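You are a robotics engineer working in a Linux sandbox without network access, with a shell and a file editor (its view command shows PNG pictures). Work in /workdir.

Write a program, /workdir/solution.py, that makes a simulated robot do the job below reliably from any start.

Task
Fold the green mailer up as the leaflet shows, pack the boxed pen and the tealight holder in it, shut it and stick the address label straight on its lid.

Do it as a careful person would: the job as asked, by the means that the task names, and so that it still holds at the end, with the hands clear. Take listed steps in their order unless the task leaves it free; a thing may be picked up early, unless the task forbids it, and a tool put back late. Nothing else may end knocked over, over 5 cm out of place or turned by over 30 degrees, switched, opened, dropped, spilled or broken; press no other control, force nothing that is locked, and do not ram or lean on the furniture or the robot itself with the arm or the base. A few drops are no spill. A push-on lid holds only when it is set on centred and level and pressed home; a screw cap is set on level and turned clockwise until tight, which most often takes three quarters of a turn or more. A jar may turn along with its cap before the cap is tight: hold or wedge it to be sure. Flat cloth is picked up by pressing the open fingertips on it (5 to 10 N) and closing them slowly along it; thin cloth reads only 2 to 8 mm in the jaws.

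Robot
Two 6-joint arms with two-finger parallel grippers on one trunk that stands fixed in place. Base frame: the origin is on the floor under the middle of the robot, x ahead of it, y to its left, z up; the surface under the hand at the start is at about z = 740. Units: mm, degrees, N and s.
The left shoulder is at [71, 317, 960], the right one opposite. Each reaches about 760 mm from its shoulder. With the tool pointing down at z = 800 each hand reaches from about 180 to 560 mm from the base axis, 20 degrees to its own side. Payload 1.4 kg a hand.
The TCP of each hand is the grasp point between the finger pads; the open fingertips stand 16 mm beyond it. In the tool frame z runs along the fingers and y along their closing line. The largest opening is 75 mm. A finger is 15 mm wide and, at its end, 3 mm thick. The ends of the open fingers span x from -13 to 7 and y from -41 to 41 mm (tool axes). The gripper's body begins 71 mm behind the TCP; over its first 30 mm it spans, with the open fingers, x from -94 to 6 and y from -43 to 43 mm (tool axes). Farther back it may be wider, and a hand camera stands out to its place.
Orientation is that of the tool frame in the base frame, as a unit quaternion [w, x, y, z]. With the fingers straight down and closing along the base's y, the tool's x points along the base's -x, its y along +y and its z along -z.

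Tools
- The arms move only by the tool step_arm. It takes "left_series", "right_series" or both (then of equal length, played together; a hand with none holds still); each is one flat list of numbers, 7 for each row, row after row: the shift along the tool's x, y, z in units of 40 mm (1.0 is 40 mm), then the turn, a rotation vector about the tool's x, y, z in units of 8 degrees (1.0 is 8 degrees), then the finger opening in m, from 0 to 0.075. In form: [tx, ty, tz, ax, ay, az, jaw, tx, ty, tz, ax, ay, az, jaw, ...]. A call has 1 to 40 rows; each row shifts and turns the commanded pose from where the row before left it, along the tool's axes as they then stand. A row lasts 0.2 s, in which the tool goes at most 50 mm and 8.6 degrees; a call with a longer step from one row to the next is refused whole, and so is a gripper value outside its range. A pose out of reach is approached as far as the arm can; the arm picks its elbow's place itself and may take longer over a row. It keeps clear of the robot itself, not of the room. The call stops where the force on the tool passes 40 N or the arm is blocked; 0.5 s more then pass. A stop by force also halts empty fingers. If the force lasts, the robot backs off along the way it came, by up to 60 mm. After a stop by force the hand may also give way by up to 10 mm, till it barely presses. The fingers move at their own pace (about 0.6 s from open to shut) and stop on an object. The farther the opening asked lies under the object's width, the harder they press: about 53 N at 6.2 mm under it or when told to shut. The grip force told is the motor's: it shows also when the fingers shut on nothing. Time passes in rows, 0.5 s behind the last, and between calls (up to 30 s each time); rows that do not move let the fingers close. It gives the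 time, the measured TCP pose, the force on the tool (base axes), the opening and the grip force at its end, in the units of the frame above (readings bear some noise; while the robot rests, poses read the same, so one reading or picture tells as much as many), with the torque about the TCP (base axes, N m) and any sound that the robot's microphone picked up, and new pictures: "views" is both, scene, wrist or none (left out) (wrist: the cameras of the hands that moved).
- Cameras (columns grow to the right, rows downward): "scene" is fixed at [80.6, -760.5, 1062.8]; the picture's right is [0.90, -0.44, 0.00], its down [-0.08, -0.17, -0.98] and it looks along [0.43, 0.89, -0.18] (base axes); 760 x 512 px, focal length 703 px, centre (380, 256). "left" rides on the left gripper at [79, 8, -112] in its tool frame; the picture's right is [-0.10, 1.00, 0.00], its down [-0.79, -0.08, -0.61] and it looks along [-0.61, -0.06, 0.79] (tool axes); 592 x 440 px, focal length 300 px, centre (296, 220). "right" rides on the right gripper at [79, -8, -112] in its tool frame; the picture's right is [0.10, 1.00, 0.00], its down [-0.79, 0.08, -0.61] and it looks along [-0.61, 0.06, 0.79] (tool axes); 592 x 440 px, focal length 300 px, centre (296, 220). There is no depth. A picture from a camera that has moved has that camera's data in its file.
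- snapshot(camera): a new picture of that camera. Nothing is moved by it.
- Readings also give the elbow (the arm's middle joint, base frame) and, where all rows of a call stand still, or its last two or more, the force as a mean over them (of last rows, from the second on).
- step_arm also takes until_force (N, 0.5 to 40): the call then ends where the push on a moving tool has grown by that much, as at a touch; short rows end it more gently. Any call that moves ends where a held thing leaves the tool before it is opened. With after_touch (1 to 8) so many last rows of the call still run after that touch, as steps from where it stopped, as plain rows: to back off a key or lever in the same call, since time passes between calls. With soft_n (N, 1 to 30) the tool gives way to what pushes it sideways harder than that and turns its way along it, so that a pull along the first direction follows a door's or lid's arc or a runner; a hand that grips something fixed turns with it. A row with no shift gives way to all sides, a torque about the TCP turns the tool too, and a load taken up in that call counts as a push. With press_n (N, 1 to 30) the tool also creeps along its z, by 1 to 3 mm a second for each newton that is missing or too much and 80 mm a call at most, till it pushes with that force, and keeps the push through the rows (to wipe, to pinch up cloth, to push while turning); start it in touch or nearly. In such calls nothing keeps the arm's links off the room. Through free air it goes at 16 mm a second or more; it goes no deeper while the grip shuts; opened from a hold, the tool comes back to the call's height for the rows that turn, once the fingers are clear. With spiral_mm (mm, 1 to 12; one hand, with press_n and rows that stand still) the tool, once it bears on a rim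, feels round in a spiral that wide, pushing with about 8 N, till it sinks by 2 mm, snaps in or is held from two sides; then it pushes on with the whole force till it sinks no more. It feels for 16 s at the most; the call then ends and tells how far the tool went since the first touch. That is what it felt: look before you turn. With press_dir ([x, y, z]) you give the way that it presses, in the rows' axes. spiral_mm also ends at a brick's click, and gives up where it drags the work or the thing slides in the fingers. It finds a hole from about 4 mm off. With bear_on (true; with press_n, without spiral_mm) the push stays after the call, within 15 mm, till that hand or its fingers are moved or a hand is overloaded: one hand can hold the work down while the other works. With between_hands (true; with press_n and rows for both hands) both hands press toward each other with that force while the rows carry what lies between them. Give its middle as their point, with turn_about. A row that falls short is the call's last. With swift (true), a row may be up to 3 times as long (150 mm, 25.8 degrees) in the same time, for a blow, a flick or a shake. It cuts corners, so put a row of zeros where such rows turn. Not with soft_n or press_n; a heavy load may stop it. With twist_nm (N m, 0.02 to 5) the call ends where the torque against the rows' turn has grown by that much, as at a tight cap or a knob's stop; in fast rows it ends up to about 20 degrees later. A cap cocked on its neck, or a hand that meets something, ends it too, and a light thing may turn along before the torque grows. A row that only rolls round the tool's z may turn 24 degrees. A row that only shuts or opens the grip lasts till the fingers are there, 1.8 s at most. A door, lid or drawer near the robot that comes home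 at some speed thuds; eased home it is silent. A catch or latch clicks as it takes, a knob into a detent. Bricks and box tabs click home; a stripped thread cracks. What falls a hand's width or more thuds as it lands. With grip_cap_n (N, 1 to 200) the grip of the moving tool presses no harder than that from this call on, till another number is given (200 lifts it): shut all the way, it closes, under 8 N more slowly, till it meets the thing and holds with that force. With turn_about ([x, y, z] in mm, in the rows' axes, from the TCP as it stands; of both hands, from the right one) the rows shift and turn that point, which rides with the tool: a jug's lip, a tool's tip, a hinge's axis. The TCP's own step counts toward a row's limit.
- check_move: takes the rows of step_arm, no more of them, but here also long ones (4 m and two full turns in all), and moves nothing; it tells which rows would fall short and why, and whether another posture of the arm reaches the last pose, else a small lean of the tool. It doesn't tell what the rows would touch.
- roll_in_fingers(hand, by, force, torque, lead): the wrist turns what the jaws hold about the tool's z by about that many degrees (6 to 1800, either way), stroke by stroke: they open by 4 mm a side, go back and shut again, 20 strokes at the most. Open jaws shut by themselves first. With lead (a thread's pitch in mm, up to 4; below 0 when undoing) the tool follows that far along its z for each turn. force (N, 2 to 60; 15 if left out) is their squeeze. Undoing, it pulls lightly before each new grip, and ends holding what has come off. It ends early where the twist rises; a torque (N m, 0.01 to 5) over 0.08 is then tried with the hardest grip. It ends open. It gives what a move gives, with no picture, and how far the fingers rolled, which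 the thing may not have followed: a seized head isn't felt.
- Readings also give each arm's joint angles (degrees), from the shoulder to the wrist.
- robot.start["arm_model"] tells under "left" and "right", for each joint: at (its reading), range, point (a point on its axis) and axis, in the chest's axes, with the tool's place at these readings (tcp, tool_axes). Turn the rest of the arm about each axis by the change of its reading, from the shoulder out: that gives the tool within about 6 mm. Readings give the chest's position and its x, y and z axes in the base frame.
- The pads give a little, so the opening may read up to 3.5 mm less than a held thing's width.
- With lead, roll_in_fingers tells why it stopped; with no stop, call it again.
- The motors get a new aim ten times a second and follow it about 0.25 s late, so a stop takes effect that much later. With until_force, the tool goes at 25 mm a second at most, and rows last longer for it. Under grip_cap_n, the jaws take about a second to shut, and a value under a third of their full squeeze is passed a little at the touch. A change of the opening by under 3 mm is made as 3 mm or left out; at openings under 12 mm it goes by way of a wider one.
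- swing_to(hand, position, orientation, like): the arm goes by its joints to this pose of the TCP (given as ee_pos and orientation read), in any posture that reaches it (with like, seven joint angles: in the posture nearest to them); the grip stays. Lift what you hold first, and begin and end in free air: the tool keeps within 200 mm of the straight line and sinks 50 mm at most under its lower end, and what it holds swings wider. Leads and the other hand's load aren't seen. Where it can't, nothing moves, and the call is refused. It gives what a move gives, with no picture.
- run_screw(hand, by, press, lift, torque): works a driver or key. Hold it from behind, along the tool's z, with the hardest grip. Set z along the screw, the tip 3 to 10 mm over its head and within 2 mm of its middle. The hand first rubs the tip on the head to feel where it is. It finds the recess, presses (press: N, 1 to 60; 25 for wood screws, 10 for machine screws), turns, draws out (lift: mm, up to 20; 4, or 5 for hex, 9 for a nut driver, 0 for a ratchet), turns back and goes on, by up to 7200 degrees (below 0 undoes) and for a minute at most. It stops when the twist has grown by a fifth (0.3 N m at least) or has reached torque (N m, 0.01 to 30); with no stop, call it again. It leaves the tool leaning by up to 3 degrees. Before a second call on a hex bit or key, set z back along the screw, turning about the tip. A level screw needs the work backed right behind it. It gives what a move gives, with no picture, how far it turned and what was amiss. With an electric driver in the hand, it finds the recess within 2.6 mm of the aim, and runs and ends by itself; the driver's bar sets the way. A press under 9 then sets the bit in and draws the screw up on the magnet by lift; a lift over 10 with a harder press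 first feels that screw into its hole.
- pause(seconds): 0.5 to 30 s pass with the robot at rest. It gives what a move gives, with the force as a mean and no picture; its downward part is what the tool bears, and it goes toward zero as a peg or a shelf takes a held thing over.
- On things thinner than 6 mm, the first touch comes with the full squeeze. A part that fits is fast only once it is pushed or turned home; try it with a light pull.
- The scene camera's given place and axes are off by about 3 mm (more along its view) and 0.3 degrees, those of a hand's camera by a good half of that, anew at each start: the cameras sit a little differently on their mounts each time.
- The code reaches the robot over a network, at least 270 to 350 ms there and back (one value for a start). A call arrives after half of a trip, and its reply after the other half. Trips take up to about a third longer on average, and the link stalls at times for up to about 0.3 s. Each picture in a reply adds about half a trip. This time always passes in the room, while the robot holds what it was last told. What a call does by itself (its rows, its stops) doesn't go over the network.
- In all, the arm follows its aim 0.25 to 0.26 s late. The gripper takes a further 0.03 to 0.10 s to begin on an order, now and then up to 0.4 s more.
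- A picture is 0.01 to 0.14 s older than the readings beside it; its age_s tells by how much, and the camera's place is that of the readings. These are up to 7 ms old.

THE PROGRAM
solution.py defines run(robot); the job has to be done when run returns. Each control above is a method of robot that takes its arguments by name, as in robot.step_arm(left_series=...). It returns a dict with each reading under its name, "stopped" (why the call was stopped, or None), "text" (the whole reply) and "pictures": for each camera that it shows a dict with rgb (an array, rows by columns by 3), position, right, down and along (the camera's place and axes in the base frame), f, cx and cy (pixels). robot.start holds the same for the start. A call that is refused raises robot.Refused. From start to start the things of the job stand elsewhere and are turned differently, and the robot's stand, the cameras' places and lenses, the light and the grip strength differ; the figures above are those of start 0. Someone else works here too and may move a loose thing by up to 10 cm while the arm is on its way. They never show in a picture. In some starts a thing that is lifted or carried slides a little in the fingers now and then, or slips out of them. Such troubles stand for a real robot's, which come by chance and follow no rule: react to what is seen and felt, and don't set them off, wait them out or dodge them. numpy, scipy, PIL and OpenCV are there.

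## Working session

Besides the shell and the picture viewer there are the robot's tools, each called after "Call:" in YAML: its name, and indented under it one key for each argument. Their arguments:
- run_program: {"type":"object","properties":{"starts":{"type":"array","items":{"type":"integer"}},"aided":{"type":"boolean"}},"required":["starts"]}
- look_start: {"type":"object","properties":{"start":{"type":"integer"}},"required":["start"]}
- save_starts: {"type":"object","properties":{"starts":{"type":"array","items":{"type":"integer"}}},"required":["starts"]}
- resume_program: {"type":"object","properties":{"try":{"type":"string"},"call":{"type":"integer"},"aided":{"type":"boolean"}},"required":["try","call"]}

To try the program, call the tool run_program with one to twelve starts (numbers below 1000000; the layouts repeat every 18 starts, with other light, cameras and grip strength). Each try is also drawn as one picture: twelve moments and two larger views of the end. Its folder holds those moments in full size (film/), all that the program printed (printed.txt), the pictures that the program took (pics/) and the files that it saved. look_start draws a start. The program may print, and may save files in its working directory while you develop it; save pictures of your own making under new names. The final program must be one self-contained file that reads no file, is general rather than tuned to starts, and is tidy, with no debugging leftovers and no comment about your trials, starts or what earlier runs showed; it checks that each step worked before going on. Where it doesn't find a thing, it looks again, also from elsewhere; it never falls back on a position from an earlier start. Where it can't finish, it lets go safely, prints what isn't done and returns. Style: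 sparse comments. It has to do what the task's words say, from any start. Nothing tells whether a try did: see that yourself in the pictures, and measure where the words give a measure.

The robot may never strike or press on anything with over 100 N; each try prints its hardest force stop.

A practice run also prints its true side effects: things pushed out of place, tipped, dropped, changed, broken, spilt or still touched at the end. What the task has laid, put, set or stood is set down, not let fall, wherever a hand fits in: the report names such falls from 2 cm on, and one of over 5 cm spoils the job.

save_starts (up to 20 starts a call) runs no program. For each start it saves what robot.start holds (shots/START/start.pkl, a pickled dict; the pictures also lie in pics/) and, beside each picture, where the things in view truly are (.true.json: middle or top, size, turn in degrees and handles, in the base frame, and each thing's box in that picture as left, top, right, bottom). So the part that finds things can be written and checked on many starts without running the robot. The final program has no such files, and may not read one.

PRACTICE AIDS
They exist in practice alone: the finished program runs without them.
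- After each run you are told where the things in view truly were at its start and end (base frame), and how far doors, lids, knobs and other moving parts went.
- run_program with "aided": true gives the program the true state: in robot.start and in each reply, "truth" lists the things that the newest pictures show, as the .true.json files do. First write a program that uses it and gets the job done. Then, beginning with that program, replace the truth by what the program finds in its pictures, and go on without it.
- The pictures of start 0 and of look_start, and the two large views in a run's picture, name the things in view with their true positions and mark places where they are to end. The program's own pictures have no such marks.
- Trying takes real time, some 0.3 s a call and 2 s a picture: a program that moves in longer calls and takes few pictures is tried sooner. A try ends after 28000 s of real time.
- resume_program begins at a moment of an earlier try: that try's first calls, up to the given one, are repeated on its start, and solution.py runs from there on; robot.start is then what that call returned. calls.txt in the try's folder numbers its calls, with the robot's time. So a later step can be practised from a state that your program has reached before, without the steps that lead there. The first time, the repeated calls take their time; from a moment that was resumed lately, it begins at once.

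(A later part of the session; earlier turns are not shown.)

```bash
cd /workdir && cat src/65_sides.py src/34_desk.py
```

```text
# ---------------------------------------------------------------- the side walls

# Angle of the outer wall, of the inner wall to it, lean of the tool outward and to the front, jaw, push outward and upward.
ROLL = [(0, 0, 36, 22, 8, 0, 0), (15, 8, 36, 24, 12, -.7, 1), (30, 15, 38, 28, 20, -1, 1), (45, 18, 40, 32, 30, -1.5, .5),
        (60, 22, 38, 36, 42, -2, 0), (75, 32, 33, 39, 58, -2, -.7), (86, 52, 28, 42, 72, -2.3, -2), (90, 78, 22, 42, 72, -3, -3.5),
        (90, 100, 18, 42, 66, -3.5, -5.5), (90, 120, 13, 42, 52, -3, -5.5), (90, 140, 8, 42, 39, -2, -4.5)]
OUTER_FACE = 99.6
LATCHED = {'outer': 89.7, 'top': 80, 'inner': 99, 'front_ear': 89.5, 'back_ear': 89.5}


def latched(*sides):
    return {'front': 88.5, 'back': 88.5, **{f'{side}_{name}': a for side in sides for name, a in LATCHED.items()}}


OPEN_BOX = latched('left', 'right')


def is_latched(rig, side):
    return rig.track.fixed[FOLDS.index(side + '_inner')]


def ear_way(wall, standing, rest):
    """A closed finger sweeps an ear round its upright crease: hover, way in, the stroke, way out."""
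    ear, s = f'right_{wall}_ear', WALLS[wall]

    def at(a, gap=4.0, force=0.0, away=FREE):
        F = folded(ear, **{wall: standing, ear: a})
        back, = ramp(a, [(0, 0), (90, -10), (160, -22)] if wall == 'back' else [(0, -12), (90, -3), (160, 16)])
        point = apply(F, (EAR_U + 42, s * (HALF_V + 19), -gap)) + away
        return touch(point, stance(-170, 36, back)), 0, F[:3, 2] * force

    stroke = [at(a, 4, 0.088 * np.clip(a - rest, 0, 0.4 * (a - min(rest, 0)) + 9))
              for a in (rest, *range(15, 151, 15), 158) if a >= rest]
    return at(rest, 16, 0, vec(25, 0, 60)), at(rest, 16), stroke, [at(120), at(95), at(70), at(60, 12, 0, vec(35, 0, 60))]


def nudge_way():
    """A closed finger pushes the front wall upright again."""
    def at(a, up=0.0, force=0.0):
        F = folded('front', front=a)
        return touch(apply(F, (70, -HALF_V - 56, -4)) + up * UP, stance(-170, 36, -16)), 0, F[:3, 2] * force

    return [at(66, 35), at(68), at(80), at(90, 0, 1.5), at(98, 0, 3), at(98, 0, 3), at(86), at(72), at(70, 35)]


def rolling(k, out=0.0, up=0.0):
    """The leading finger lies on the inner wall and rolls it over; the other one comes to back the outer wall."""
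    outer, inner, lean, front, jaw, *push = ROLL[k]
    point = vec(HALF_U + out, 20, CARD / 2 + up)
    for length, a in ((69.1, outer), (6.6, outer + inner / 2), (48, outer + inner), (-2.8, outer + inner + 90)):
        point += length * vec(cosd(a), 0, sind(a))
    return touch(point, ry(lean) @ stance(-90, 0, -front), 0, jaw / 2 + 1.5), jaw, (push[0], 0, push[1])


def clamping(gap, lean, jaw, up=0.0, deep=52.0):
    """The fingers astride the double wall, leaning inward so that only their tips press on it."""
    point = vec(OUTER_FACE, 20, 70) + deep * vec(sind(lean), 0, -cosd(lean)) - gap / 2 * vec(cosd(lean), 0, sind(lean))
    return touch(point, ry(-lean) @ stance(-90, 0, -42)), jaw, up * UP


def astride(down=0.0, jaw=0.0):
    return touch((95, -26, 45), stance(-90, 0, -32)), jaw, -down * UP


def take_side(hand):
    approach(hand, raised(astride(), 45, 35))
    hand.move([astride(0, 35)])
    hand.move([astride()] * 3, views='both')
    see(hand.rig, slid=4)
    hand.check_hold('side wall', 4)


def tilted(stop):
    return pose(UP * 15, ry(6)) @ stop[0], 0, FREE


def side_scenes(held, to_the_end, **folds):
    scenes = []
    for wall in WALLS:
        hover, _, stroke, _ = ear_way(wall, 86, -10)
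        scenes.append(Scene([hover, stroke[0], stroke[5], stroke[-1]], [held], **folds))
    return scenes + [Scene([rolling(0, 34, 25), rolling(0, 0, 18), rolling(3)], [tilted(held), held], **folds),
                     Scene([rolling(6), rolling(10)], [held], **folds),
                     Scene([clamping(12, 7, 12, -32), raised(clamping(9, 0, 9), 68, 30)], [held] * to_the_end, **folds)]


def push_ears(hand):
    rig = hand.rig
    for wall in WALLS:
        ear = f'{hand.side}_{wall}_ear'
        for _ in range(3):
            if rig.track.angle(ear) > 66:
                break
            approach(hand, ear_way(wall, rig.track.angle(wall), rig.track.angle(ear))[0])
            _, way_in, stroke, way_out = ear_way(wall, rig.track.angle(wall), rig.track.angle(ear))
            hand.move([way_in])
            hand.move(stroke)
            hand.move(way_out, 16, views='both')
            see(rig, {ear: 84, wall: 84}, 3)


def roll_side(hand, held, loose, upright):
    """The helper tilts the mailer so that a finger gets under the flap; held, loose and upright are its stops."""
    rig, helper = hand.rig, hand.other
    approach(hand, rolling(0, 34, 25))
    rig.holder = None
    helper.move([loose, tilted(loose)])
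    hand.move([rolling(0, 34, 18), rolling(0, 0, 18)], 10)
    helper.move([loose, held], views='both')
    rig.holder = helper.side
    see(rig, {f'{hand.side}_outer': 5}, 4)
    for rows in ((1, 2), (3, 4), (5, 6), (7, 8), (9, 10)):
        hand.move([rolling(k) for k in rows])
        if rows[-1] == 6:
            helper.move([upright])


def latch(hand):
    """Squeezes the foot of the double wall and presses on its top till the tabs drop into their slots."""
    rig = hand.rig
    rig.holder, clicks = None, rig.clicks
    for jaw, squeeze in ((0, 17), (12, 200), (0, 23), (0, 14)):
        with contextlib.suppress(Failed):
            hand.move([clamping(34, 3, 34, 0, 46), clamping(24, 7, 24, 2), clamping(16, 7, 16, 3)], 5)
            hand.move([clamping(14, 7, jaw, 3)] * 4, grip_cap_n=squeeze)
            for lean, down in ((7, 20), (5, 29), (2, 32)):
                if rig.clicks == clicks:
                    hand.move([clamping(12, lean, jaw, -down)] * 2)
        hand.move([clamping(12, 2, jaw, -8), clamping(12, 0, jaw), clamping(12, 0, 16)], views='both', grip_cap_n=200)
        if rig.clicks > clicks:
            rig.track.fix(latched(hand.side))
            see(rig, slid=3)
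            return
        see(rig, slid=3)
    raise Failed(f'the tabs of the {hand.side} wall did not click home')


def first_side(rig):
    if is_latched(rig, 'left') or is_latched(rig, 'right'):
        return
    folds, options = {'front': 86, 'back': 85}, []
    begun = [side for side in SIDE if max(rig.track.angle(f'{side}_{wall}_ear') for wall in WALLS) > 40]
    for side in begun or SIDE:
        taking = Scene((), taking_wall(rig.track.angle('back')), back=64, front=86)
        scenes = side_scenes(by_wall(85, 10), True, **folds) + on_the_way(back=64, front=86)
        scenes += [taking, Scene(nudge_way()[:5:2], [by_wall(85)], **folds),
                   Scene([astride(), raised(astride(), 45, 35)], **latched('right'))]
        options.append((*best_place(rig, side, scenes), side))
    _, place, side = min(options, key=lambda option: option[0])
    hand, helper = Hand(rig, side), Hand(rig, OTHER[side])
    drag(rig, place, FLAT_SPOTS, CARD)
    rig.park(side)
    approach(helper, taking_wall(rig.track.angle('back'))[0])
    way = taking_wall(rig.track.angle('back'))
    helper.move(way[:2], 10)
    helper.move(way[2:] * 3)
    helper.check_hold('back wall')
    helper.move([by_wall(85, 10), by_wall(80)], 8, views='both')
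    see(rig, {'back': 78, f'{helper.side}_back_ear': 0}, 5)
    carry(helper, place, 3)
    helper.move([by_wall(85, 10)], views='both')
    rig.holder = helper.side
    see(rig, {'back': 84}, 4)
    push_ears(hand)
    hand.travel(nudge_way()[0])
    hand.move(nudge_way()[1:], 8)
    rig.track.expect('front', 87, 3)
    roll_side(hand, by_wall(82, 12), by_wall(80), by_wall(90, 12))
    latch(hand)
    rig.let_go(helper.side, 35, 55)
    rig.let_go(side, 30, up=68)


def second_side(rig):
    if is_latched(rig, 'left') and is_latched(rig, 'right'):
        return
    helper = Hand(rig, 'left' if is_latched(rig, 'left') else 'right')
    hand, folds = helper.other, latched('left')
    rig.park(hand.side)
    take_side(helper)
    scenes = side_scenes(astride(12), False, **folds) + on_the_way([astride(10), raised(astride(), 45, 30)], True, **folds)
    carry(helper, best_place(rig, hand.side, scenes)[1], 3)
    helper.move([astride(10)])
    rig.holder = helper.side
    push_ears(hand)
    roll_side(hand, astride(12), astride(), astride(12))
    rig.let_go(helper.side, 30, up=45)
    rig.park(helper.side)
    latch(hand)
    rig.let_go(hand.side, 30, up=68)


def relocate(rig, options):
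    """Takes the open box to the best place for one of these (side, scenes); tells the side."""
    plans, stops = [], [astride(), raised(astride(), 45, 35)]
    for (side, scenes), carrier in itertools.product(options, SIDE):
        way = on_the_way(stops, carrier != side, **OPEN_BOX)
        plans.append((*best_place(rig, side, scenes + way + [Scene(way[0].work, way[0].helper, 0, **OPEN_BOX)]), side, carrier))
    _, goal, side, carrier = min(plans, key=lambda plan: plan[0])
    if off_by(rig.track.place, goal) > 15:
        rig.park(OTHER[carrier])
        take_side(Hand(rig, carrier))
        carry(Hand(rig, carrier), goal, 3)
        rig.let_go(carrier, 30, up=45, views='both')
        see(rig, slid=6)
    return side
# ---------------------------------------------------------------- the room on the desk

CELL = 6.0
CORNER, CELLS = vec(120, -750, DESK), (130, 250, 50)
PLINTH = pose((41, 0, 826)), vec(131, 520, 46)


def tint(rgb):
    r, g, b = np.moveaxis(np.log(rgb + 6), -1, 0)
    return np.stack([r - g, g - b, g], -1)


def wood_tints(views, M):
    """For each camera, the colour of the desk round the flat blank."""
    ring = RIM[:, :3] + 12 * RIM[:, 3:6]
    ring = apply(M, ring[card_distance(shaped(), np.c_[ring, np.zeros(len(ring))]) > 8])
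    found = {}
    for view in views:
        px = view.pixel(ring)
        found.setdefault(view.name, []).append(tint(sample(view.rgb, px))[sample(view.clear, px) > 0.99])
    return {name: np.median(np.vstack(rows), 0) for name, rows in found.items()}


def block_distance(block, P):
    T, half = block
    return np.linalg.norm(np.maximum(np.abs(apply(inv(T), P)) - half, 0), axis=-1)


class Desk:
    """Whatever is not seen as bare wood stands in the way, as high as no picture sees wood past it."""

    def __init__(self, views, M):
        self.wood = wood_tints(views, M)
        floor = self.cells()[..., 0, :].reshape(-1, 3)
        masks = [self.bare(view, M) for view in views]
        wood = sum(sample(mask[0], view.pixel(floor)) > 0.9 for view, mask in zip(views, masks)).reshape(CELLS[:2]) > 0
        along = wood[:, 40:-40].mean(1)
        self.edge = CORNER[0] + CELL * np.argmax(along > 0.4 * along[:50].max())
        taken, self.solid = floor[:, 0] > max(self.edge + 15, 190), np.zeros(CELLS, bool)
        for level in range(CELLS[2]):
            for view, mask in zip(views, masks):
                P = floor[taken] + UP * CELL * level
                ray = view.T[:3, 3] - P
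                flat = ray[:, 2] < (0.2 if level else 0.45) * np.linalg.norm(ray, axis=1)
                taken[taken] = flat | (sample(mask[1], view.pixel(P)) < 0.9)
            if not level:
                taken = ndimage.binary_opening(taken.reshape(CELLS[:2]), np.ones((3, 3))).ravel()
            self.solid[..., level] = taken.reshape(CELLS[:2])
        self.tall = self.solid[..., -1].copy()
        # What is tall in the middle is the leaflet, which leans back.
        for level in range(CELLS[2]):
            behind = np.pad(self.tall, ((int(0.45 * level), 0), (0, 0)))[:CELLS[0]]
            self.solid[:, 50:-50, level] &= (behind | ~self.tall)[:, 50:-50]
        self.furnish([])

    @staticmethod
    def cells():
        return (CORNER + CELL * grid(*[np.arange(count) for count in CELLS])).reshape(CELLS + (3,))

    def bare(self, view, M):
        off = tint(view.rgb) - self.wood[view.name]
        wood = (np.abs(off[..., 0]) < 0.09) & (np.abs(off[..., 1]) < 0.16) & (np.abs(off[..., 2] + 0.1) < 0.7)
        card = np.zeros(wood.shape, np.uint8)
        for panel in PANELS:
            px = view.pixel(apply(M, panel.corners))
            if px.min() > -1e4:
                cv2.fillConvexPoly(card, np.int32(px), 1)
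        card = cv2.dilate(card, np.ones((9, 9))) & (view.green > -0.03)
        return [cv2.morphologyEx(mask * view.clear, cv2.MORPH_OPEN, np.ones((5, 5))) for mask in (wood, wood | (card > 0))]

    def furnish(self, blocks):
        """Puts blocks of known size in the place of the low heaps that stand there."""
        cells = self.cells()
        for block in blocks:
            near = block_distance(block, cells[..., 0, :] + UP * (block[0][2, 3] - DESK)) < 60
            self.solid[near & ~self.tall] = False
        gaps = [block_distance(block, cells) for block in blocks + [PLINTH]]
        self.field = np.float32(np.min(gaps + [ndimage.distance_transform_edt(~self.solid, CELL) - CELL], 0))

    def distance(self, balls):
        cell = np.rint((balls[..., :3] - CORNER) / CELL).astype(int)
        inside = np.clip(cell, 0, np.subtract(CELLS, 1))
        above = CELL * np.maximum(cell[..., 2] - inside[..., 2], 0)
        return self.field[inside[..., 0], inside[..., 1], inside[..., 2]] + above - balls[..., 3]
```

```bash
cd /workdir && cat src/70_pack.py src/75_shut.py src/80_label.py
```

```text
# ---------------------------------------------------------------- packing

# Width, jaw opening to take it and to leave it, where it is set down along v, and its outline as balls.
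GOODS = {PEN: (40, 68, 50, 14, grid([-58, 0, 58], [0], [-4], [22])), TEALIGHT: (56, 75, 68, -22, grid([0], [0], [-4], [29]))}


def over_box(thing, R, z, jaw=0.0, push=FREE, ahead=0.0):
    return touch((0, GOODS[thing][3] + ahead, z), R), jaw, push


def shove_way():
    return [(touch((0, v, z), stance(0, 20, back)), 0, FREE)
            for v, z, back in ((10, 45, -13), (-22, 42, -8), (-22, 12, -8), (16, 12, -15), (16, 12, -15), (7, 12, -15), (2, 112, -13))]


def pack_scenes():
    return [Scene([over_box(thing, R, z) for z in (8, 107)], **OPEN_BOX)
            for thing, R in ((PEN, stance(0, 20, -13)), (TEALIGHT, stance(-90, 0, -22)))]


def plan_grasp(rig, thing, place, foot):
    """The pose in which the left hand takes a thing, and its stance in the box."""
    if thing is PEN:
        pairs = [(rz(place[2] + turn) @ mirrored('left', pose(R=stance(camera, out, back)))[:3, :3], stance(camera, out, -13),
                  abs(back) + abs(out - 20) / 2)
                 for turn in (0, 180) for camera in (0, 180) for out in (-10, 5, 20, 32) for back in (-24, -12, 0, 12, 24)]
    else:
        pairs = [(rz(turn) @ stance(-90, 0, back), stance(-90, 0, back), abs(back + 22) / 2)
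                 for turn in range(0, 360, 15) for back in (-12, -22, -34)]

    def merit(pair):
        taking, leaving, oddness = pair
        T = np.array([touch((*place[:2], DESK + foot + z), taking) for z in (4, 70)]
                     + [rig.track.M @ mirrored('left', over_box(thing, leaving, z)[0]) for z in (8, 107)])
        balls = joined(arm_parts('left', T, 60)[2:-1])
        room = min(rig.desk.distance(balls).min(), card_distance(rig.track.frames(), balls).min())
        return -want(14, 5, solve_arm('left', T)[1].min()) - want(6, 5, room) - oddness / 30

    taking, leaving, _ = max(pairs, key=merit)
    return touch((*place[:2], DESK + foot + 4), taking), leaving


def footing(rig, place):
    """How high a thing at this place stands over the desk."""
    if (np.abs(apply(inv(lying(rig.places[TRAY])), (*place[:2], DESK))[:2]) < (85, 100)).all():
        return TRAY_TOP
    return CARD if in_box(rig, place) else 0.0


def in_box(rig, place):
    return (np.abs(apply(inv(rig.track.M), (*place[:2], DESK))[:2]) < (90, 56)).all()


def spot(rig, thing, views, reach):
    """Looks for a thing round its last place; tells whether it is seen."""
    place = rig.places[thing]
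    for reach in (reach, 15):
        place, found = thing.locate(views, rig.desk.wood, level(footing(rig, place) + thing.height), place, reach)
    if found:
        rig.places[thing] = place
    return found


def seek(rig, thing):
    """Looks all over the left arm's part of the desk."""
    views = []
    for x, y, lean, spin in OVERVIEWS:
        rig.travel('left', natural('left', vec(x, y, 1010), lean, spin), 75, views='both')
        views += rig.views()
        if spot(rig, thing, views, 500):
            return
    raise Failed(f'the {thing.name} was not found')


def take(rig, thing):
    """Picks a thing up with the left hand; gives the stance in which to set it down, or none if it lies in the box."""
    width, wide, _, _, outline = GOODS[thing]
    for _ in range(7):
        planned = rig.places[thing]
        first, R = plan_grasp(rig, thing, planned, footing(rig, planned))

        def over(height):
            x, y, turn = rig.places[thing] - planned * UP
            return lying((x, y, (turn + 90) % 180 - 90), DESK + height) @ inv(lying(planned * vec(1, 1, 0))) @ first

        rig.travel('left', over(110 if in_box(rig, planned) else 70), wide, views='wrist')
        if not spot(rig, thing, rig.views(), 130):
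            seek(rig, thing)
            continue
        if in_box(rig, rig.places[thing]):
            return None
        if np.linalg.norm((rig.places[thing] - planned)[:2]) > 15:
            continue
        before = rig.places[thing]
        rig.move('left', [(over(26), wide, FREE)], views='wrist')
        if spot(rig, thing, rig.views(), 130) and np.linalg.norm((rig.places[thing] - before)[:2]) < 7:
            rig.settle('left')
            rig.move('left', [(over(0), wide, FREE)], 6)
            rig.grip('left', 0, 6, grip_cap_n=22)
            if abs(rig.gap('left') - width) < 6:
                rig.taken_at = over(0)
                rig.arms['left'].load = [moved(inv(over(0)) @ lying(rig.places[thing], first[2, 3]), outline)]
                rig.move('left', [(over(110), 0, FREE)], 20, watch=True)
                return R
            rig.grip('left', wide, grip_cap_n=200)
        rig.let_go('left', wide, up=45)
    raise Failed(f'the {thing.name} could not be picked up')


def put_back(rig):
    """Returns what the left hand still holds to where it was taken."""
    if rig.arms['left'].load and rig.gap('left') > 20:
        rig.move('left', [(shifted(rig.aim('left'), UP * max(DESK + 125 - rig.aim('left')[2, 3], 0)), 0, FREE)])
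        rig.travel('left', shifted(rig.taken_at, UP * 60), pace=0.6)
        rig.move('left', [(rig.taken_at, 0, -2 * UP)], 6)
        rig.grip('left', 75, grip_cap_n=200)
    rig.arms['left'].load = []


def set_down(hand, thing, R):
    rig, (width, _, loose, _, _) = hand.rig, GOODS[thing]
    hand.check_hold(thing.name, width - 6)
    approach(hand, over_box(thing, R, 107), pace=0.6, watch=True)
    hand.move([over_box(thing, R, 34)], watch=True)
    rig.settle('left')
    hand.check_hold(thing.name, width - 6)
    for ahead in (0, -5, 5):
        hand.move([over_box(thing, R, z, 0, -down * UP, ahead) for z, down in ((30, 0), (10, 0), (8, 3))], 5)
        if apply(rig.tool('left'), TIP)[2] < DESK + 13:
            break
    rig.arms['left'].load, rig.arms['left'].push = [], FREE
    rig.grip('left', loose, grip_cap_n=200)
    rig.places[thing] = vec(*apply(rig.track.M, (0, GOODS[thing][3], 0))[:2], rig.track.place[2])
    hand.move([over_box(thing, R, 45 if thing is PEN else 112, loose, FREE, ahead)], views=None if thing is PEN else 'both')


def pack(rig, thing):
    hand = Hand(rig, 'left')
    rig.park('right')
    R = take(rig, thing)
    if R is not None:
        set_down(hand, thing, R)
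    if thing is PEN:
        hand.move(shove_way()[:3])
        hand.move(shove_way()[3:], 8, views='both')
    see(rig, slid=3, cameras=('left',))
    if not spot(rig, thing, [view for view in rig.views() if view.name == 'left'], 70) or not in_box(rig, rig.places[thing]):
        raise Failed(f'the {thing.name} is not in the box')
# ---------------------------------------------------------------- shutting the lid
# One hand, the keeper, folds its wing and then holds the lid by it; the other does its wing and the tuck flap.

AJAR = 48
SHUT_BOX = {**OPEN_BOX, 'lid': 91.5, 'tuck': 88, 'left_wing': 95, 'right_wing': 95}
# Distance from the lid's middle, depth before it, jaw opening, push inward and forward.
HEM = [[(131, 0, 0, 0, 1), (125, 24, 26, .7, 2.2), (110, 41, 47, 1.5, 1.8)],
       [(88, 45, 53, 2.5, .5), (65, 40, 48, 3, 0), (50, 32, 40, 2.5, -1)], [(48, 22, 28), (48, 8, 9), (48, 7, 0), (48, 7, 0)]]
BENDS = [[(15, 75, 1), (30, 75, 1), (45, 75, 1)], [(60, 75, 1), (75, 75, 1), (90, 75, 1)], [(105, 66, 1), (118, 52, .9)],
         [(120, 44, .5), (120, 42, 0), (120, 42, 0)]]
EASING = [[(71, 30, 43, 4), (72, 20, 48, 4), (73, 10, 58, 4), (75, 2, 70, 5)],
          [(80, 0, 75, 8), (86, 0, 75, 12), (91, 0, 75, 15), (91, 0, 75, 15)]]


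def at_wing(keeper, u, depth, jaw, inward=0.0, forward=0.0, down=0.0, lid=0.0):
    F = folded('lid', back=OPEN_BOX['back'], lid=lid)
    R = F[:3, :3] @ rx(-90) @ ry(58) @ rz(180 * keeper) @ rx(180)
    return touch(apply(F, (u, 201, depth - 1)), R, 0, (0.5 - keeper) * jaw), jaw, (-inward, -forward, -down)


def behind_wing(keeper, angle=0.0, lid=0.0):
    """The way to the back of a wing."""
    stop = at_wing(keeper, 132 + min(angle, 0) / 3, 50 * sind(min(angle, 0)) - 18, 0, lid=lid)
    return [(shifted(stop[0], vec(40, 4, 25)), 0, FREE), stop]


def off_wing(keeper, to, lid=0.0):
    return [at_wing(keeper, *row, lid=lid) for row in ((48, 16, 22), (48, 16, 22), (80, 20, 28), (to, 20, 28))]


def at_tuck(tuck, jaw, share=0.0, gap=1.0):
    """One finger is on the tuck flap, the other comes down on the lid."""
    F = folded('tuck', back=OPEN_BOX['back'], lid=AJAR, tuck=tuck)
    T = touch(apply(F, (25, 284.5, -gap)), stance(0, 22, 30 - AJAR), 0, jaw / 2)
    return T, jaw, F[:3, 2] * min(10 * tuck, 4 * tuck + 230) / 42 * share


def lowered(lid):
    return turn_about(vec(0, HALF_V, HEIGHT), (lid - AJAR, 0, 0)) @ at_tuck(120, 42)[0], 42, -4 * UP


def easing(lid, lean, jaw, down):
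    """The finger on the lid stays there and presses it shut, while the other one swings off the tuck flap."""
    T = lowered(lid)[0]
    return touch(apply(T, TIP - vec(0, 21, 0)), rx(lean + 30 - lid) @ T[:3, :3], 0, -jaw / 2), jaw, -down * UP


def on_lid(lid, over=0.0, down=0.0):
    return touch(apply(folded('lid', back=OPEN_BOX['back'], lid=lid), (0, 220, -over)), stance(0, 25, -10)), 0, -down * UP


def shut_scenes():
    def hemming(keeper):
        return behind_wing(keeper) + [at_wing(keeper, *rows[-1]) for rows in HEM]

    return [Scene(hemming(True), [at_wing(False, 170, 15, 30), at_wing(False, 50, 2, 3)], **OPEN_BOX),
            Scene([at_wing(True, 48, 7, 8)], hemming(False), **OPEN_BOX),
            Scene(off_wing(True, 150, AJAR)[::3], [at_tuck(0, 75, 0, 25), at_tuck(90, 75), at_tuck(120, 42)], lid=AJAR, **OPEN_BOX),
            Scene((), [lowered(70), easing(91, 0, 75, 15), on_lid(90, 60), on_lid(90, 0, 20)], lid=70, **OPEN_BOX)]


def lid_angle(rig):
    return rig.track.angle('back') + rig.track.angle('lid') - OPEN_BOX['back']


def hem(hand, keeper, lid=0.0):
    """Folds a wing flat on the lid, so that it stays square to it afterwards."""
    rig, wing = hand.rig, hand.side + '_wing'
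    for _ in range(3):
        hand.travel(behind_wing(keeper, rig.track.angle(wing), lid)[0], views='both')
        see(rig, {wing: rig.track.angle(wing) - 10}, span=35)
        hand.move(behind_wing(keeper, rig.track.angle(wing), lid), 8)
        for rows in HEM:
            hand.move([at_wing(keeper, *row, lid=lid) for row in rows], 8)
        if rig.gap(hand.side) > 4.5:
            return rig.track.expect(wing, 172, 2)
        hand.move(off_wing(keeper, 175, lid), views='both')
        see(rig, {wing: 30}, 8, span=60)
    raise Failed(f'the {hand.side} wing could not be folded')


def fold_wings(keeper, tucker):
    """Ends with the keeper holding the lid by its wing; gives the lid's angle."""
    rig = keeper.rig
    if rig.track.angle(tucker.side + '_wing') > 70:
        rig.park(tucker.side)
        lid = lid_angle(rig)
        hem(keeper, True, lid)
        return lid
    rig.park(keeper.side)
    approach(tucker, at_wing(False, 170, 15, 30))
    lid = lid_angle(rig)
    tucker.move([at_wing(False, u, 15, 30, lid=lid) for u in (170, 50)])
    tucker.move([at_wing(False, 50, 2, 0, lid=lid)] * 3 + [at_wing(False, 50, 2, 0)])
    tucker.check_hold('lid')
    rig.holder = tucker.side
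    hem(keeper, True)
    rig.holder = None
    tucker.move(off_wing(False, 175), views='both')
    rig.holder = keeper.side
    see(rig, {'lid': 0}, 4)
    hem(tucker, False)
    rig.holder = None
    tucker.move(off_wing(False, 150), views='both')
    see(rig, {tucker.side + '_wing': 92}, 4)
    return 0.0


def tuck_in(keeper, tucker):
    rig, start = keeper.rig, fold_wings(keeper, tucker)
    keeper.move([at_wing(True, 48, 7, 0, down=9, lid=lid) for lid in np.linspace(start, AJAR, 4)], 8, views='both')
    see(rig, {'lid': AJAR}, 5)
    held = rig.aim(keeper.side)
    approach(tucker, at_tuck(0, 75, 0, 25))
    tucker.move([at_tuck(0, 75, 0, 4)])
    for rows in BENDS:
        way = [at_tuck(*row) for row in rows]
        backing = [(held, 0, rig.track.M[:3, :3] @ vec(0, -push[1], -9)) for _, _, push in way]
        rig.play({tucker.side: tucker.steps(way, 8), keeper.side: rig.line(keeper.side, backing)})
    keeper.move(off_wing(True, 150, AJAR))
    rig.track.expect(keeper.side + '_wing', 103, 3)
    rig.track.expect('tuck', 88, 2)
    for lids in ((54, 60), (66, 70)):
        tucker.move([lowered(lid) for lid in lids], 6)
    for rows in EASING:
        tucker.move([easing(*row) for row in rows], 6)
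    tucker.move([easing(90, 0, 75, 0), raised(easing(90, 0, 75, 0), 60, 75)], views='both')
    see(rig, {'lid': 89}, 8, (keeper.side,), 50)


def close_lid(rig):
    if rig.track.angle('lid') < 68:
        keeper = Hand(rig, relocate(rig, [(side, shut_scenes()) for side in SIDE]))
        tuck_in(keeper, keeper.other)
        rig.park(keeper.side)
        if rig.track.angle('lid') < 68:
            raise Failed('the tuck flap did not go in')
    hand = Hand(rig, max(SIDE, key=lambda side: apart(rig.aim(side), PARK[side])[0]))
    approach(hand, on_lid(rig.track.angle('lid'), 25))
    hand.move([on_lid(rig.track.angle('lid'), 3), on_lid(90, 0, 12)], 6)
    hand.move([on_lid(92, 0, 20)] * 2)
    hand.move([on_lid(90), on_lid(90, 60)], views='both')
    see(rig, {'lid': 91}, 6, (hand.other.side,), 50)
    if rig.track.angle('lid') < 84:
        raise Failed('the lid did not stay shut')
    rig.track.fix(SHUT_BOX)
# ---------------------------------------------------------------- the label
# Label frame: u to the right of its text, v to the top. A grasp is (u, v) of the fingertips and their heading from v.

LABEL_SPOT = pose((19, 0, 69.5))
LOOKOUT = touch((-45, 80, 185), stance(77, 17, 4)), 0, FREE
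LAYING, DROOP = 32, 8


def heading(angle):
    return vec(sind(angle), cosd(angle), 0)


def slanting(angle, slope):
    z, x = heading(angle) * cosd(slope) - UP * sind(slope), heading(angle + 90)
    return np.c_[x, np.cross(z, x), z]


def laying(grasp, z, ahead=0.5, jaw=0.0):
    """The label's far corner touches first and stays, while the hand sinks."""
    tips, way = vec(*grasp[:2], 0), heading(grasp[2])
    length = vec(32, 43, 0) @ np.abs(way) - tips @ way
    ahead += length - np.sqrt(length ** 2 - min(z, length * sind(LAYING + DROOP)) ** 2)
    return LABEL_SPOT @ touch(tips + z * UP + ahead * way, slanting(grasp[2], LAYING), 0, 0), jaw, FREE


def pinning(grasp):
    """Two stops at which the left hand holds the label down, turned away from the right hand."""
    turn, *points = ramp(grasp[2], [(70, 0, 15, 28, 12, 8), (115, 45, 23, -28, 21, -8)])
    R = rz(turn) @ stance(45, 10 - 0.3 * turn, 10 - 0.2 * turn)
    return [(touch(apply(LABEL_SPOT, (u, v, 0)) * vec(-1, 1, 1), R), 0, FREE) for u, v in (points[:2], points[2:])]


def dab(T):
    return [(shifted(T, UP * z), 0, -down * UP) for z, down in ((12, 0), (3, 0), (1, 3), (1, 6), (12, 0))]


def at_feeder(rig, slant, ahead, z, jaw=26):
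    """The fingers round the label's free corner; the lower one keeps off the feeder."""
    point = vec(-13, *ramp(slant[0], [(60, -30), (75, -34), (90, -44), (105, -52)]), 3) + ahead * heading(60) + z * UP
    return lying(rig.places[LABEL], DESK + FEEDER_TOP) @ touch(point, slanting(*slant)), jaw, FREE


def plan_label(rig):
    """The heading and slope at which the right hand best takes the label, and the grasp that should come of it."""
    def merit(slant):
        T = np.array([at_feeder(rig, slant, *at)[0] for at in ((-30, 35), (-27, 0), (0, 0), (10, 90))])
        room = rig.desk.distance(joined(arm_parts('right', T, 26)[2:-1])).min()
        return -want(12, 5, solve_arm('right', T)[1].min()) - want(12, 5, room) - np.abs(slant - (75, 45)) @ (1 / 30, 1 / 10)

    slant = max(grid(np.arange(60, 106, 7.5), [40, 45, 50]), key=merit)
    tips = apply(inv(lying(rig.places[LABEL])) @ at_feeder(rig, slant, -5, 0)[0], TIP)
    return slant, vec(*tips[:2], *ramp(slant[0], [(60, 54), (75, 69), (105, 117)]))


def turn_box(rig):
    grasp = plan_label(rig)[1]
    scenes = [Scene([laying(grasp + (0, 0, off), z) for off in (-9, 9) for z in (75, 8)], [LOOKOUT], **SHUT_BOX),
              Scene([laying(grasp, 8), laying(grasp, 7, -40)], pinning(grasp) + [raised(pinning(grasp)[0], 35, 0)], **SHUT_BOX)]
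    goal = best_place(rig, 'right', scenes + on_the_way(**SHUT_BOX))[1]
    rig.park(*SIDE)
    drag(rig, goal, grid([-75, -40, 0, 40, 75], [-40, 0, 40]), 69.5)
    rig.park('left')


def take_label(rig):
    """Pinches the label's free corner and peels it off the feeder."""
    for _ in range(4):
        before, (slant, grasp) = rig.places[LABEL], plan_label(rig)
        rig.travel('right', at_feeder(rig, slant, -30, 35)[0], 26, views='both')
        place, found = LABEL.locate(rig.views(), rig.desk.wood, level(FEEDER_TOP), before, 130)
        if not found:
            raise Failed('the label was not found on its feeder')
        place[2] = before[2] + (place[2] - before[2] + 90) % 180 - 90
        rig.places[LABEL] = place
        if np.linalg.norm(place - before) < 12:
            break
    rig.move('right', [at_feeder(rig, slant, -27, 0)])
    rig.settle('right')
    rig.move('right', [at_feeder(rig, slant, 0, 0)], 5)
    rig.grip('right', 0)
    rig.move('right', [at_feeder(rig, slant, *at, 0) for at in ((2, 12), (8, 35), (10, 90))], 5)
    rig.grasp = grasp


def in_hand(rig, grasp):
    """Measures how the label lies between the fingers."""
    T = rig.tool('right') @ pose(TIP)
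    across, ahead = T[:3, 0], cosd(DROOP) * T[:3, 2] - sind(DROOP) * T[:3, 1] * np.sign(T[2, 1])
    plane = pose(T[:3, 3], np.c_[across, ahead, np.cross(across, ahead)])
    place, found = LABEL.locate([view for view in rig.snap('left') if view.name == 'left'], rig.desk.wood, plane,
                                rz(grasp[2]) @ -vec(*grasp[:2], 0), 25, 0.6)
    if not found:
        rig.grasp = None
        raise Failed('the label is not in the hand')
    angle = grasp[2] + (place[2] - grasp[2] + 90) % 180 - 90
    return vec(*(rz(-angle) @ -vec(*place[:2], 0))[:2], angle)


def stick_label(rig):
    right, left = Hand(rig, 'right'), Hand(rig, 'left')
    if rig.grasp is None:
        take_label(rig)
    grasp, rig.arms['right'].load = rig.grasp, [grid([-25, 25], [0], [40, 70], [20])]
    right.travel(laying(grasp, 75), pace=0.6)
    approach(left, LOOKOUT)
    for _ in range(2):
        right.move([laying(grasp, 65)])
        rig.settle('right')
        grasp = in_hand(rig, grasp)
    rig.arms['right'].load = []
    right.move([laying(grasp, 60)])
    rig.settle('right')
    right.move([laying(grasp, z) for z in (50, 45, 38, 32, 26, 20, 14, 8)], 5)
    first, second = pinning(grasp)
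    left.travel(raised(first, 35, 0))
    left.move(dab(first[0]) + dab(second[0])[:-1])
    rig.grasp = None
    right.move([raised(laying(grasp, 7, ahead), 5, 14) for ahead in (0.5, 0.5, 0.5, -8, -16, -28, -40)], 4)
    left.move([second, raised(second, 35, 0)])
    rig.park('left', 'right')


def smooth_label(rig):
    """Presses the label down all over."""
    points = apply(rig.track.M @ LABEL_SPOT, grid([23, 0, -23], [35, 12, -12, -35], [0]))
    rig.travel('left', natural('left', points[0] + UP * 30, 14), 0)
    for row in points.reshape(3, 4, 3):
        rig.move('left', [stop for point in row for stop in dab(natural('left', point, 14))], 10)
    rig.move('left', [(natural('left', points[5] + UP * 120, 14), 0, FREE)], 25, views='both')
    see(rig)
```

```bash
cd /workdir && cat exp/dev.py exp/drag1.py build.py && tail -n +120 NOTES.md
```

```text
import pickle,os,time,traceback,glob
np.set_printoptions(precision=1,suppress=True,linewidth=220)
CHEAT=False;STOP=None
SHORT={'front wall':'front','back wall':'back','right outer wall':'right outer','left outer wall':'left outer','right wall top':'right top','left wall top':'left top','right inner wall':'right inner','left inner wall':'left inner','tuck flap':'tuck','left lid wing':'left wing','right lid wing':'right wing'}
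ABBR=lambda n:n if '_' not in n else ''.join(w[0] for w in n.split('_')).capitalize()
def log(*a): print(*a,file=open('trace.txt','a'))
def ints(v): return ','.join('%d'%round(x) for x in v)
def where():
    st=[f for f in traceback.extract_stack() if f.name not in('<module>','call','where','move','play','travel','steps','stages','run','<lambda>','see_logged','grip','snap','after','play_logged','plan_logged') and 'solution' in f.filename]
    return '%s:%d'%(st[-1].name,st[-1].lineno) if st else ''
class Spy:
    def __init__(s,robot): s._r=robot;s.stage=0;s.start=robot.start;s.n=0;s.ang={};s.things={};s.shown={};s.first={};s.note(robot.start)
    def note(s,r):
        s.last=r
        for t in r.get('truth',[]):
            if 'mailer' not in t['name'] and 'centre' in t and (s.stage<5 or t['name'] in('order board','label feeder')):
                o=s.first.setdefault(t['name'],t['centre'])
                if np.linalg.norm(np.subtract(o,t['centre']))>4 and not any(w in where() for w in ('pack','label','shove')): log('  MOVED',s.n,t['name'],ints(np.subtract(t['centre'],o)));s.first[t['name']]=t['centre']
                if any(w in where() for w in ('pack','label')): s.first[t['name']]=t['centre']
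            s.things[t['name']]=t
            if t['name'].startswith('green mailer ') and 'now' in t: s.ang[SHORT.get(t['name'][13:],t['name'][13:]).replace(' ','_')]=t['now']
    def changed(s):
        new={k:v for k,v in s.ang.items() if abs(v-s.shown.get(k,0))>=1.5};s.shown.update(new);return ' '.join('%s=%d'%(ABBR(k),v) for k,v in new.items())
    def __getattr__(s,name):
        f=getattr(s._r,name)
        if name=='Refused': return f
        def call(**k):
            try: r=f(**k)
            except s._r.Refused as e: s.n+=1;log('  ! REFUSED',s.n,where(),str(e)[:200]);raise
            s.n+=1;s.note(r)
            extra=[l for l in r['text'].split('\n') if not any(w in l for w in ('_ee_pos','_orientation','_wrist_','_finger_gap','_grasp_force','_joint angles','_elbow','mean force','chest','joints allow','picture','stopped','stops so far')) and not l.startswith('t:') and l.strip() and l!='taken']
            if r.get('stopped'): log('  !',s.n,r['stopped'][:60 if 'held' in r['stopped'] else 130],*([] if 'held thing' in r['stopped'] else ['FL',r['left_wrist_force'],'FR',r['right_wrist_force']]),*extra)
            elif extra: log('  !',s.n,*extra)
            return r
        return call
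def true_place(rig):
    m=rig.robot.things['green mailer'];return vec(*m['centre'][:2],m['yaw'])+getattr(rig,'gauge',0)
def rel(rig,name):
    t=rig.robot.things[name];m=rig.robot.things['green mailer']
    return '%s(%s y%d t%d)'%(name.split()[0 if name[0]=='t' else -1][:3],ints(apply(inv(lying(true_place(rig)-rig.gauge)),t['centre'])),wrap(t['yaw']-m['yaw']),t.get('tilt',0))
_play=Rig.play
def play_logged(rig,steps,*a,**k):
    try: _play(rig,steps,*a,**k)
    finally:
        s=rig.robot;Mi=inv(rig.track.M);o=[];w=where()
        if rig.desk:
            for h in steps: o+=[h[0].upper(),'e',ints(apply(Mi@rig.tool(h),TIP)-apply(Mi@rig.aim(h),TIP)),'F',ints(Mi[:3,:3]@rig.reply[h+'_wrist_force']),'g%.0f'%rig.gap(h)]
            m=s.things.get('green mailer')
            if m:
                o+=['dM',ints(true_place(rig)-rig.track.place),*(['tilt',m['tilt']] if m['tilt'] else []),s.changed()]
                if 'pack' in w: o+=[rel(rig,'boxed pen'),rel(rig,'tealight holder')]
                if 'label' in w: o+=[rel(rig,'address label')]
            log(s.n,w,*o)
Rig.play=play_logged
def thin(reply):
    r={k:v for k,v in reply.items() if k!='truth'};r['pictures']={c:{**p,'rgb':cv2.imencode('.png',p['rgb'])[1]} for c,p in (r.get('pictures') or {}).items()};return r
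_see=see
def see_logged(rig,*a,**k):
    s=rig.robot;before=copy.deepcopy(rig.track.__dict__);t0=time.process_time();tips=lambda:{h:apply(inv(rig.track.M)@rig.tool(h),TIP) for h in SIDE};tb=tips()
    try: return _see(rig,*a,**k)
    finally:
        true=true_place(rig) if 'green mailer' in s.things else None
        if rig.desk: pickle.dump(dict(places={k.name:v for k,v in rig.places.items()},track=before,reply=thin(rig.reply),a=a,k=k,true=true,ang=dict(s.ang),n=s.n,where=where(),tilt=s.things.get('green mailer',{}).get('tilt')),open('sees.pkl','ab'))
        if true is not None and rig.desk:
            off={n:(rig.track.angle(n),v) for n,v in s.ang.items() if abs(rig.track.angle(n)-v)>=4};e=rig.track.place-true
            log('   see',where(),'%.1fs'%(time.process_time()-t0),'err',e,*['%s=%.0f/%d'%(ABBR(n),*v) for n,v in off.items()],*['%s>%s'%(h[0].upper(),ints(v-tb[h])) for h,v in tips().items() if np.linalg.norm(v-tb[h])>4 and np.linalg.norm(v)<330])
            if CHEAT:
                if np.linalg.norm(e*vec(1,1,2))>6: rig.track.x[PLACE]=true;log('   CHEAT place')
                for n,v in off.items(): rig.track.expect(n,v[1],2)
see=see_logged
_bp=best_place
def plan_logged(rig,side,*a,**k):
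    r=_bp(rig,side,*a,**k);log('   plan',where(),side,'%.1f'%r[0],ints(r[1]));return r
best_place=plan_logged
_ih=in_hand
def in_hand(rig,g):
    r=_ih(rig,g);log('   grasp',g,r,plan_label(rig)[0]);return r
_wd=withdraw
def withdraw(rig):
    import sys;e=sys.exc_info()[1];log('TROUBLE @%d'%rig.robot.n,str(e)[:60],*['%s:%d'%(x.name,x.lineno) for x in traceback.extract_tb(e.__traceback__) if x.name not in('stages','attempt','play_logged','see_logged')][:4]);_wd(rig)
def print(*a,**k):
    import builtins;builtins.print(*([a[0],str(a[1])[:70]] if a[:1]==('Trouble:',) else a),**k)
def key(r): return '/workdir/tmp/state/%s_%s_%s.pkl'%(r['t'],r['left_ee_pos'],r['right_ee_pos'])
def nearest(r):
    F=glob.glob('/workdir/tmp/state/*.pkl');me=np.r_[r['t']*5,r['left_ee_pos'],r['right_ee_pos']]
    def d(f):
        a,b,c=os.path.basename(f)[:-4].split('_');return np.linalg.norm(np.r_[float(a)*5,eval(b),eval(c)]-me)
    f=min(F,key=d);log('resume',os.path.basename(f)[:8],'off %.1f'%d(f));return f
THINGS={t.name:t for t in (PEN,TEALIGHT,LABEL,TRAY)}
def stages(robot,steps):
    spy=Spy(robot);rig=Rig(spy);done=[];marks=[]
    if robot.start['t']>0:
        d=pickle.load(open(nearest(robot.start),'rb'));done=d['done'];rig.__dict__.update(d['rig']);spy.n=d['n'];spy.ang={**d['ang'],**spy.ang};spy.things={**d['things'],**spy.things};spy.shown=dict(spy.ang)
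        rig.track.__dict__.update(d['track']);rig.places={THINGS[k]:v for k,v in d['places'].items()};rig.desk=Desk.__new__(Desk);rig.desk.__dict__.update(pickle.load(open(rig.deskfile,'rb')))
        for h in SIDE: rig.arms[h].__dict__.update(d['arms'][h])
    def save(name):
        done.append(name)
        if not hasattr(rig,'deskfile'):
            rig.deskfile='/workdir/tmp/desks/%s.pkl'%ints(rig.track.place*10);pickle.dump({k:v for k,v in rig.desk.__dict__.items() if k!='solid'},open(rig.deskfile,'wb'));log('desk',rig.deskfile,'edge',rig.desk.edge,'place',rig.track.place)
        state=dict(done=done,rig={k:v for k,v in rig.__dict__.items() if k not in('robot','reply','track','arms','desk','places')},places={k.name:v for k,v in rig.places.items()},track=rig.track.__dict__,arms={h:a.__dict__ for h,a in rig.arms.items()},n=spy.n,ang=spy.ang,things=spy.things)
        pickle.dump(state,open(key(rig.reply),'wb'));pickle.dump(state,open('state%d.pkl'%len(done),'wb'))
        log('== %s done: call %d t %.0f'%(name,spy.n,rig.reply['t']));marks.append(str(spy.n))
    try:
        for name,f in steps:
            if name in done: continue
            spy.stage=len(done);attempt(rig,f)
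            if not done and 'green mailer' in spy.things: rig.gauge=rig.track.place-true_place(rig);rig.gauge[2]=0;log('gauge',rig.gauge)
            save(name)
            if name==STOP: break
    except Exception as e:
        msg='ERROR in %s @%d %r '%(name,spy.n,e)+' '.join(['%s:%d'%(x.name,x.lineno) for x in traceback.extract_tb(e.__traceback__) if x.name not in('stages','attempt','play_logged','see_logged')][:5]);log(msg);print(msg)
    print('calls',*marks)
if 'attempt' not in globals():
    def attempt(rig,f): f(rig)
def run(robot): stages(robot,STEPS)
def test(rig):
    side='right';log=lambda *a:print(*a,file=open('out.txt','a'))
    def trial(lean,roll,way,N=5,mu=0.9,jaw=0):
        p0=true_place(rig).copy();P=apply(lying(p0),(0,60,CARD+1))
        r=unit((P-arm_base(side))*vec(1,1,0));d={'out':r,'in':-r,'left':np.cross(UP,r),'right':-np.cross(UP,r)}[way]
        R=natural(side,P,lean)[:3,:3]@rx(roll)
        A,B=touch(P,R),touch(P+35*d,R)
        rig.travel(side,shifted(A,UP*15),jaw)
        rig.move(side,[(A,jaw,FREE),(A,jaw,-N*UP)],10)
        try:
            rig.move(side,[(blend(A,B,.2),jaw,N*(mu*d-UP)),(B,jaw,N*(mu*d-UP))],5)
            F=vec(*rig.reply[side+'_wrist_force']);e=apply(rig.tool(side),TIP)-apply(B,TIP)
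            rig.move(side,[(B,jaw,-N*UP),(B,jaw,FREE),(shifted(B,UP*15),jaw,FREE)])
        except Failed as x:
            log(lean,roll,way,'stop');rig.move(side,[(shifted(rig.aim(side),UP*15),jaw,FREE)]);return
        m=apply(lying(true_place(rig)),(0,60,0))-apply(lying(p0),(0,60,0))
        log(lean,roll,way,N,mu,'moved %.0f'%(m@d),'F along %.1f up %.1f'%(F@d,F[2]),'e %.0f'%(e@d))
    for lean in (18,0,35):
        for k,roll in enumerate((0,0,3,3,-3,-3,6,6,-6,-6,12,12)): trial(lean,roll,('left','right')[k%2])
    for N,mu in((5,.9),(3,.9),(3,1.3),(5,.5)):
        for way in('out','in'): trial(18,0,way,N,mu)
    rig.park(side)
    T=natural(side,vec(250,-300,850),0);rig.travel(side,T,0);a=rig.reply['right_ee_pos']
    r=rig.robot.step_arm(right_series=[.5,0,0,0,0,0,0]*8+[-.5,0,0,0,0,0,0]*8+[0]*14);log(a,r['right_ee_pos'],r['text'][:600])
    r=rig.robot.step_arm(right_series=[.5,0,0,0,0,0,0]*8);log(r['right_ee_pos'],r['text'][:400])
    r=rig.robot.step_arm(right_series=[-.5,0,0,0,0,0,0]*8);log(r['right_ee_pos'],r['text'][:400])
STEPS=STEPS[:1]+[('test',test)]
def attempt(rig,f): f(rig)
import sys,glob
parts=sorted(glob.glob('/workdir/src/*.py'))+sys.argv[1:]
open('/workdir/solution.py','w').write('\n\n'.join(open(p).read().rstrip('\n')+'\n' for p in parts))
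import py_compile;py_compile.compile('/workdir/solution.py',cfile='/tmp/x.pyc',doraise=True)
```

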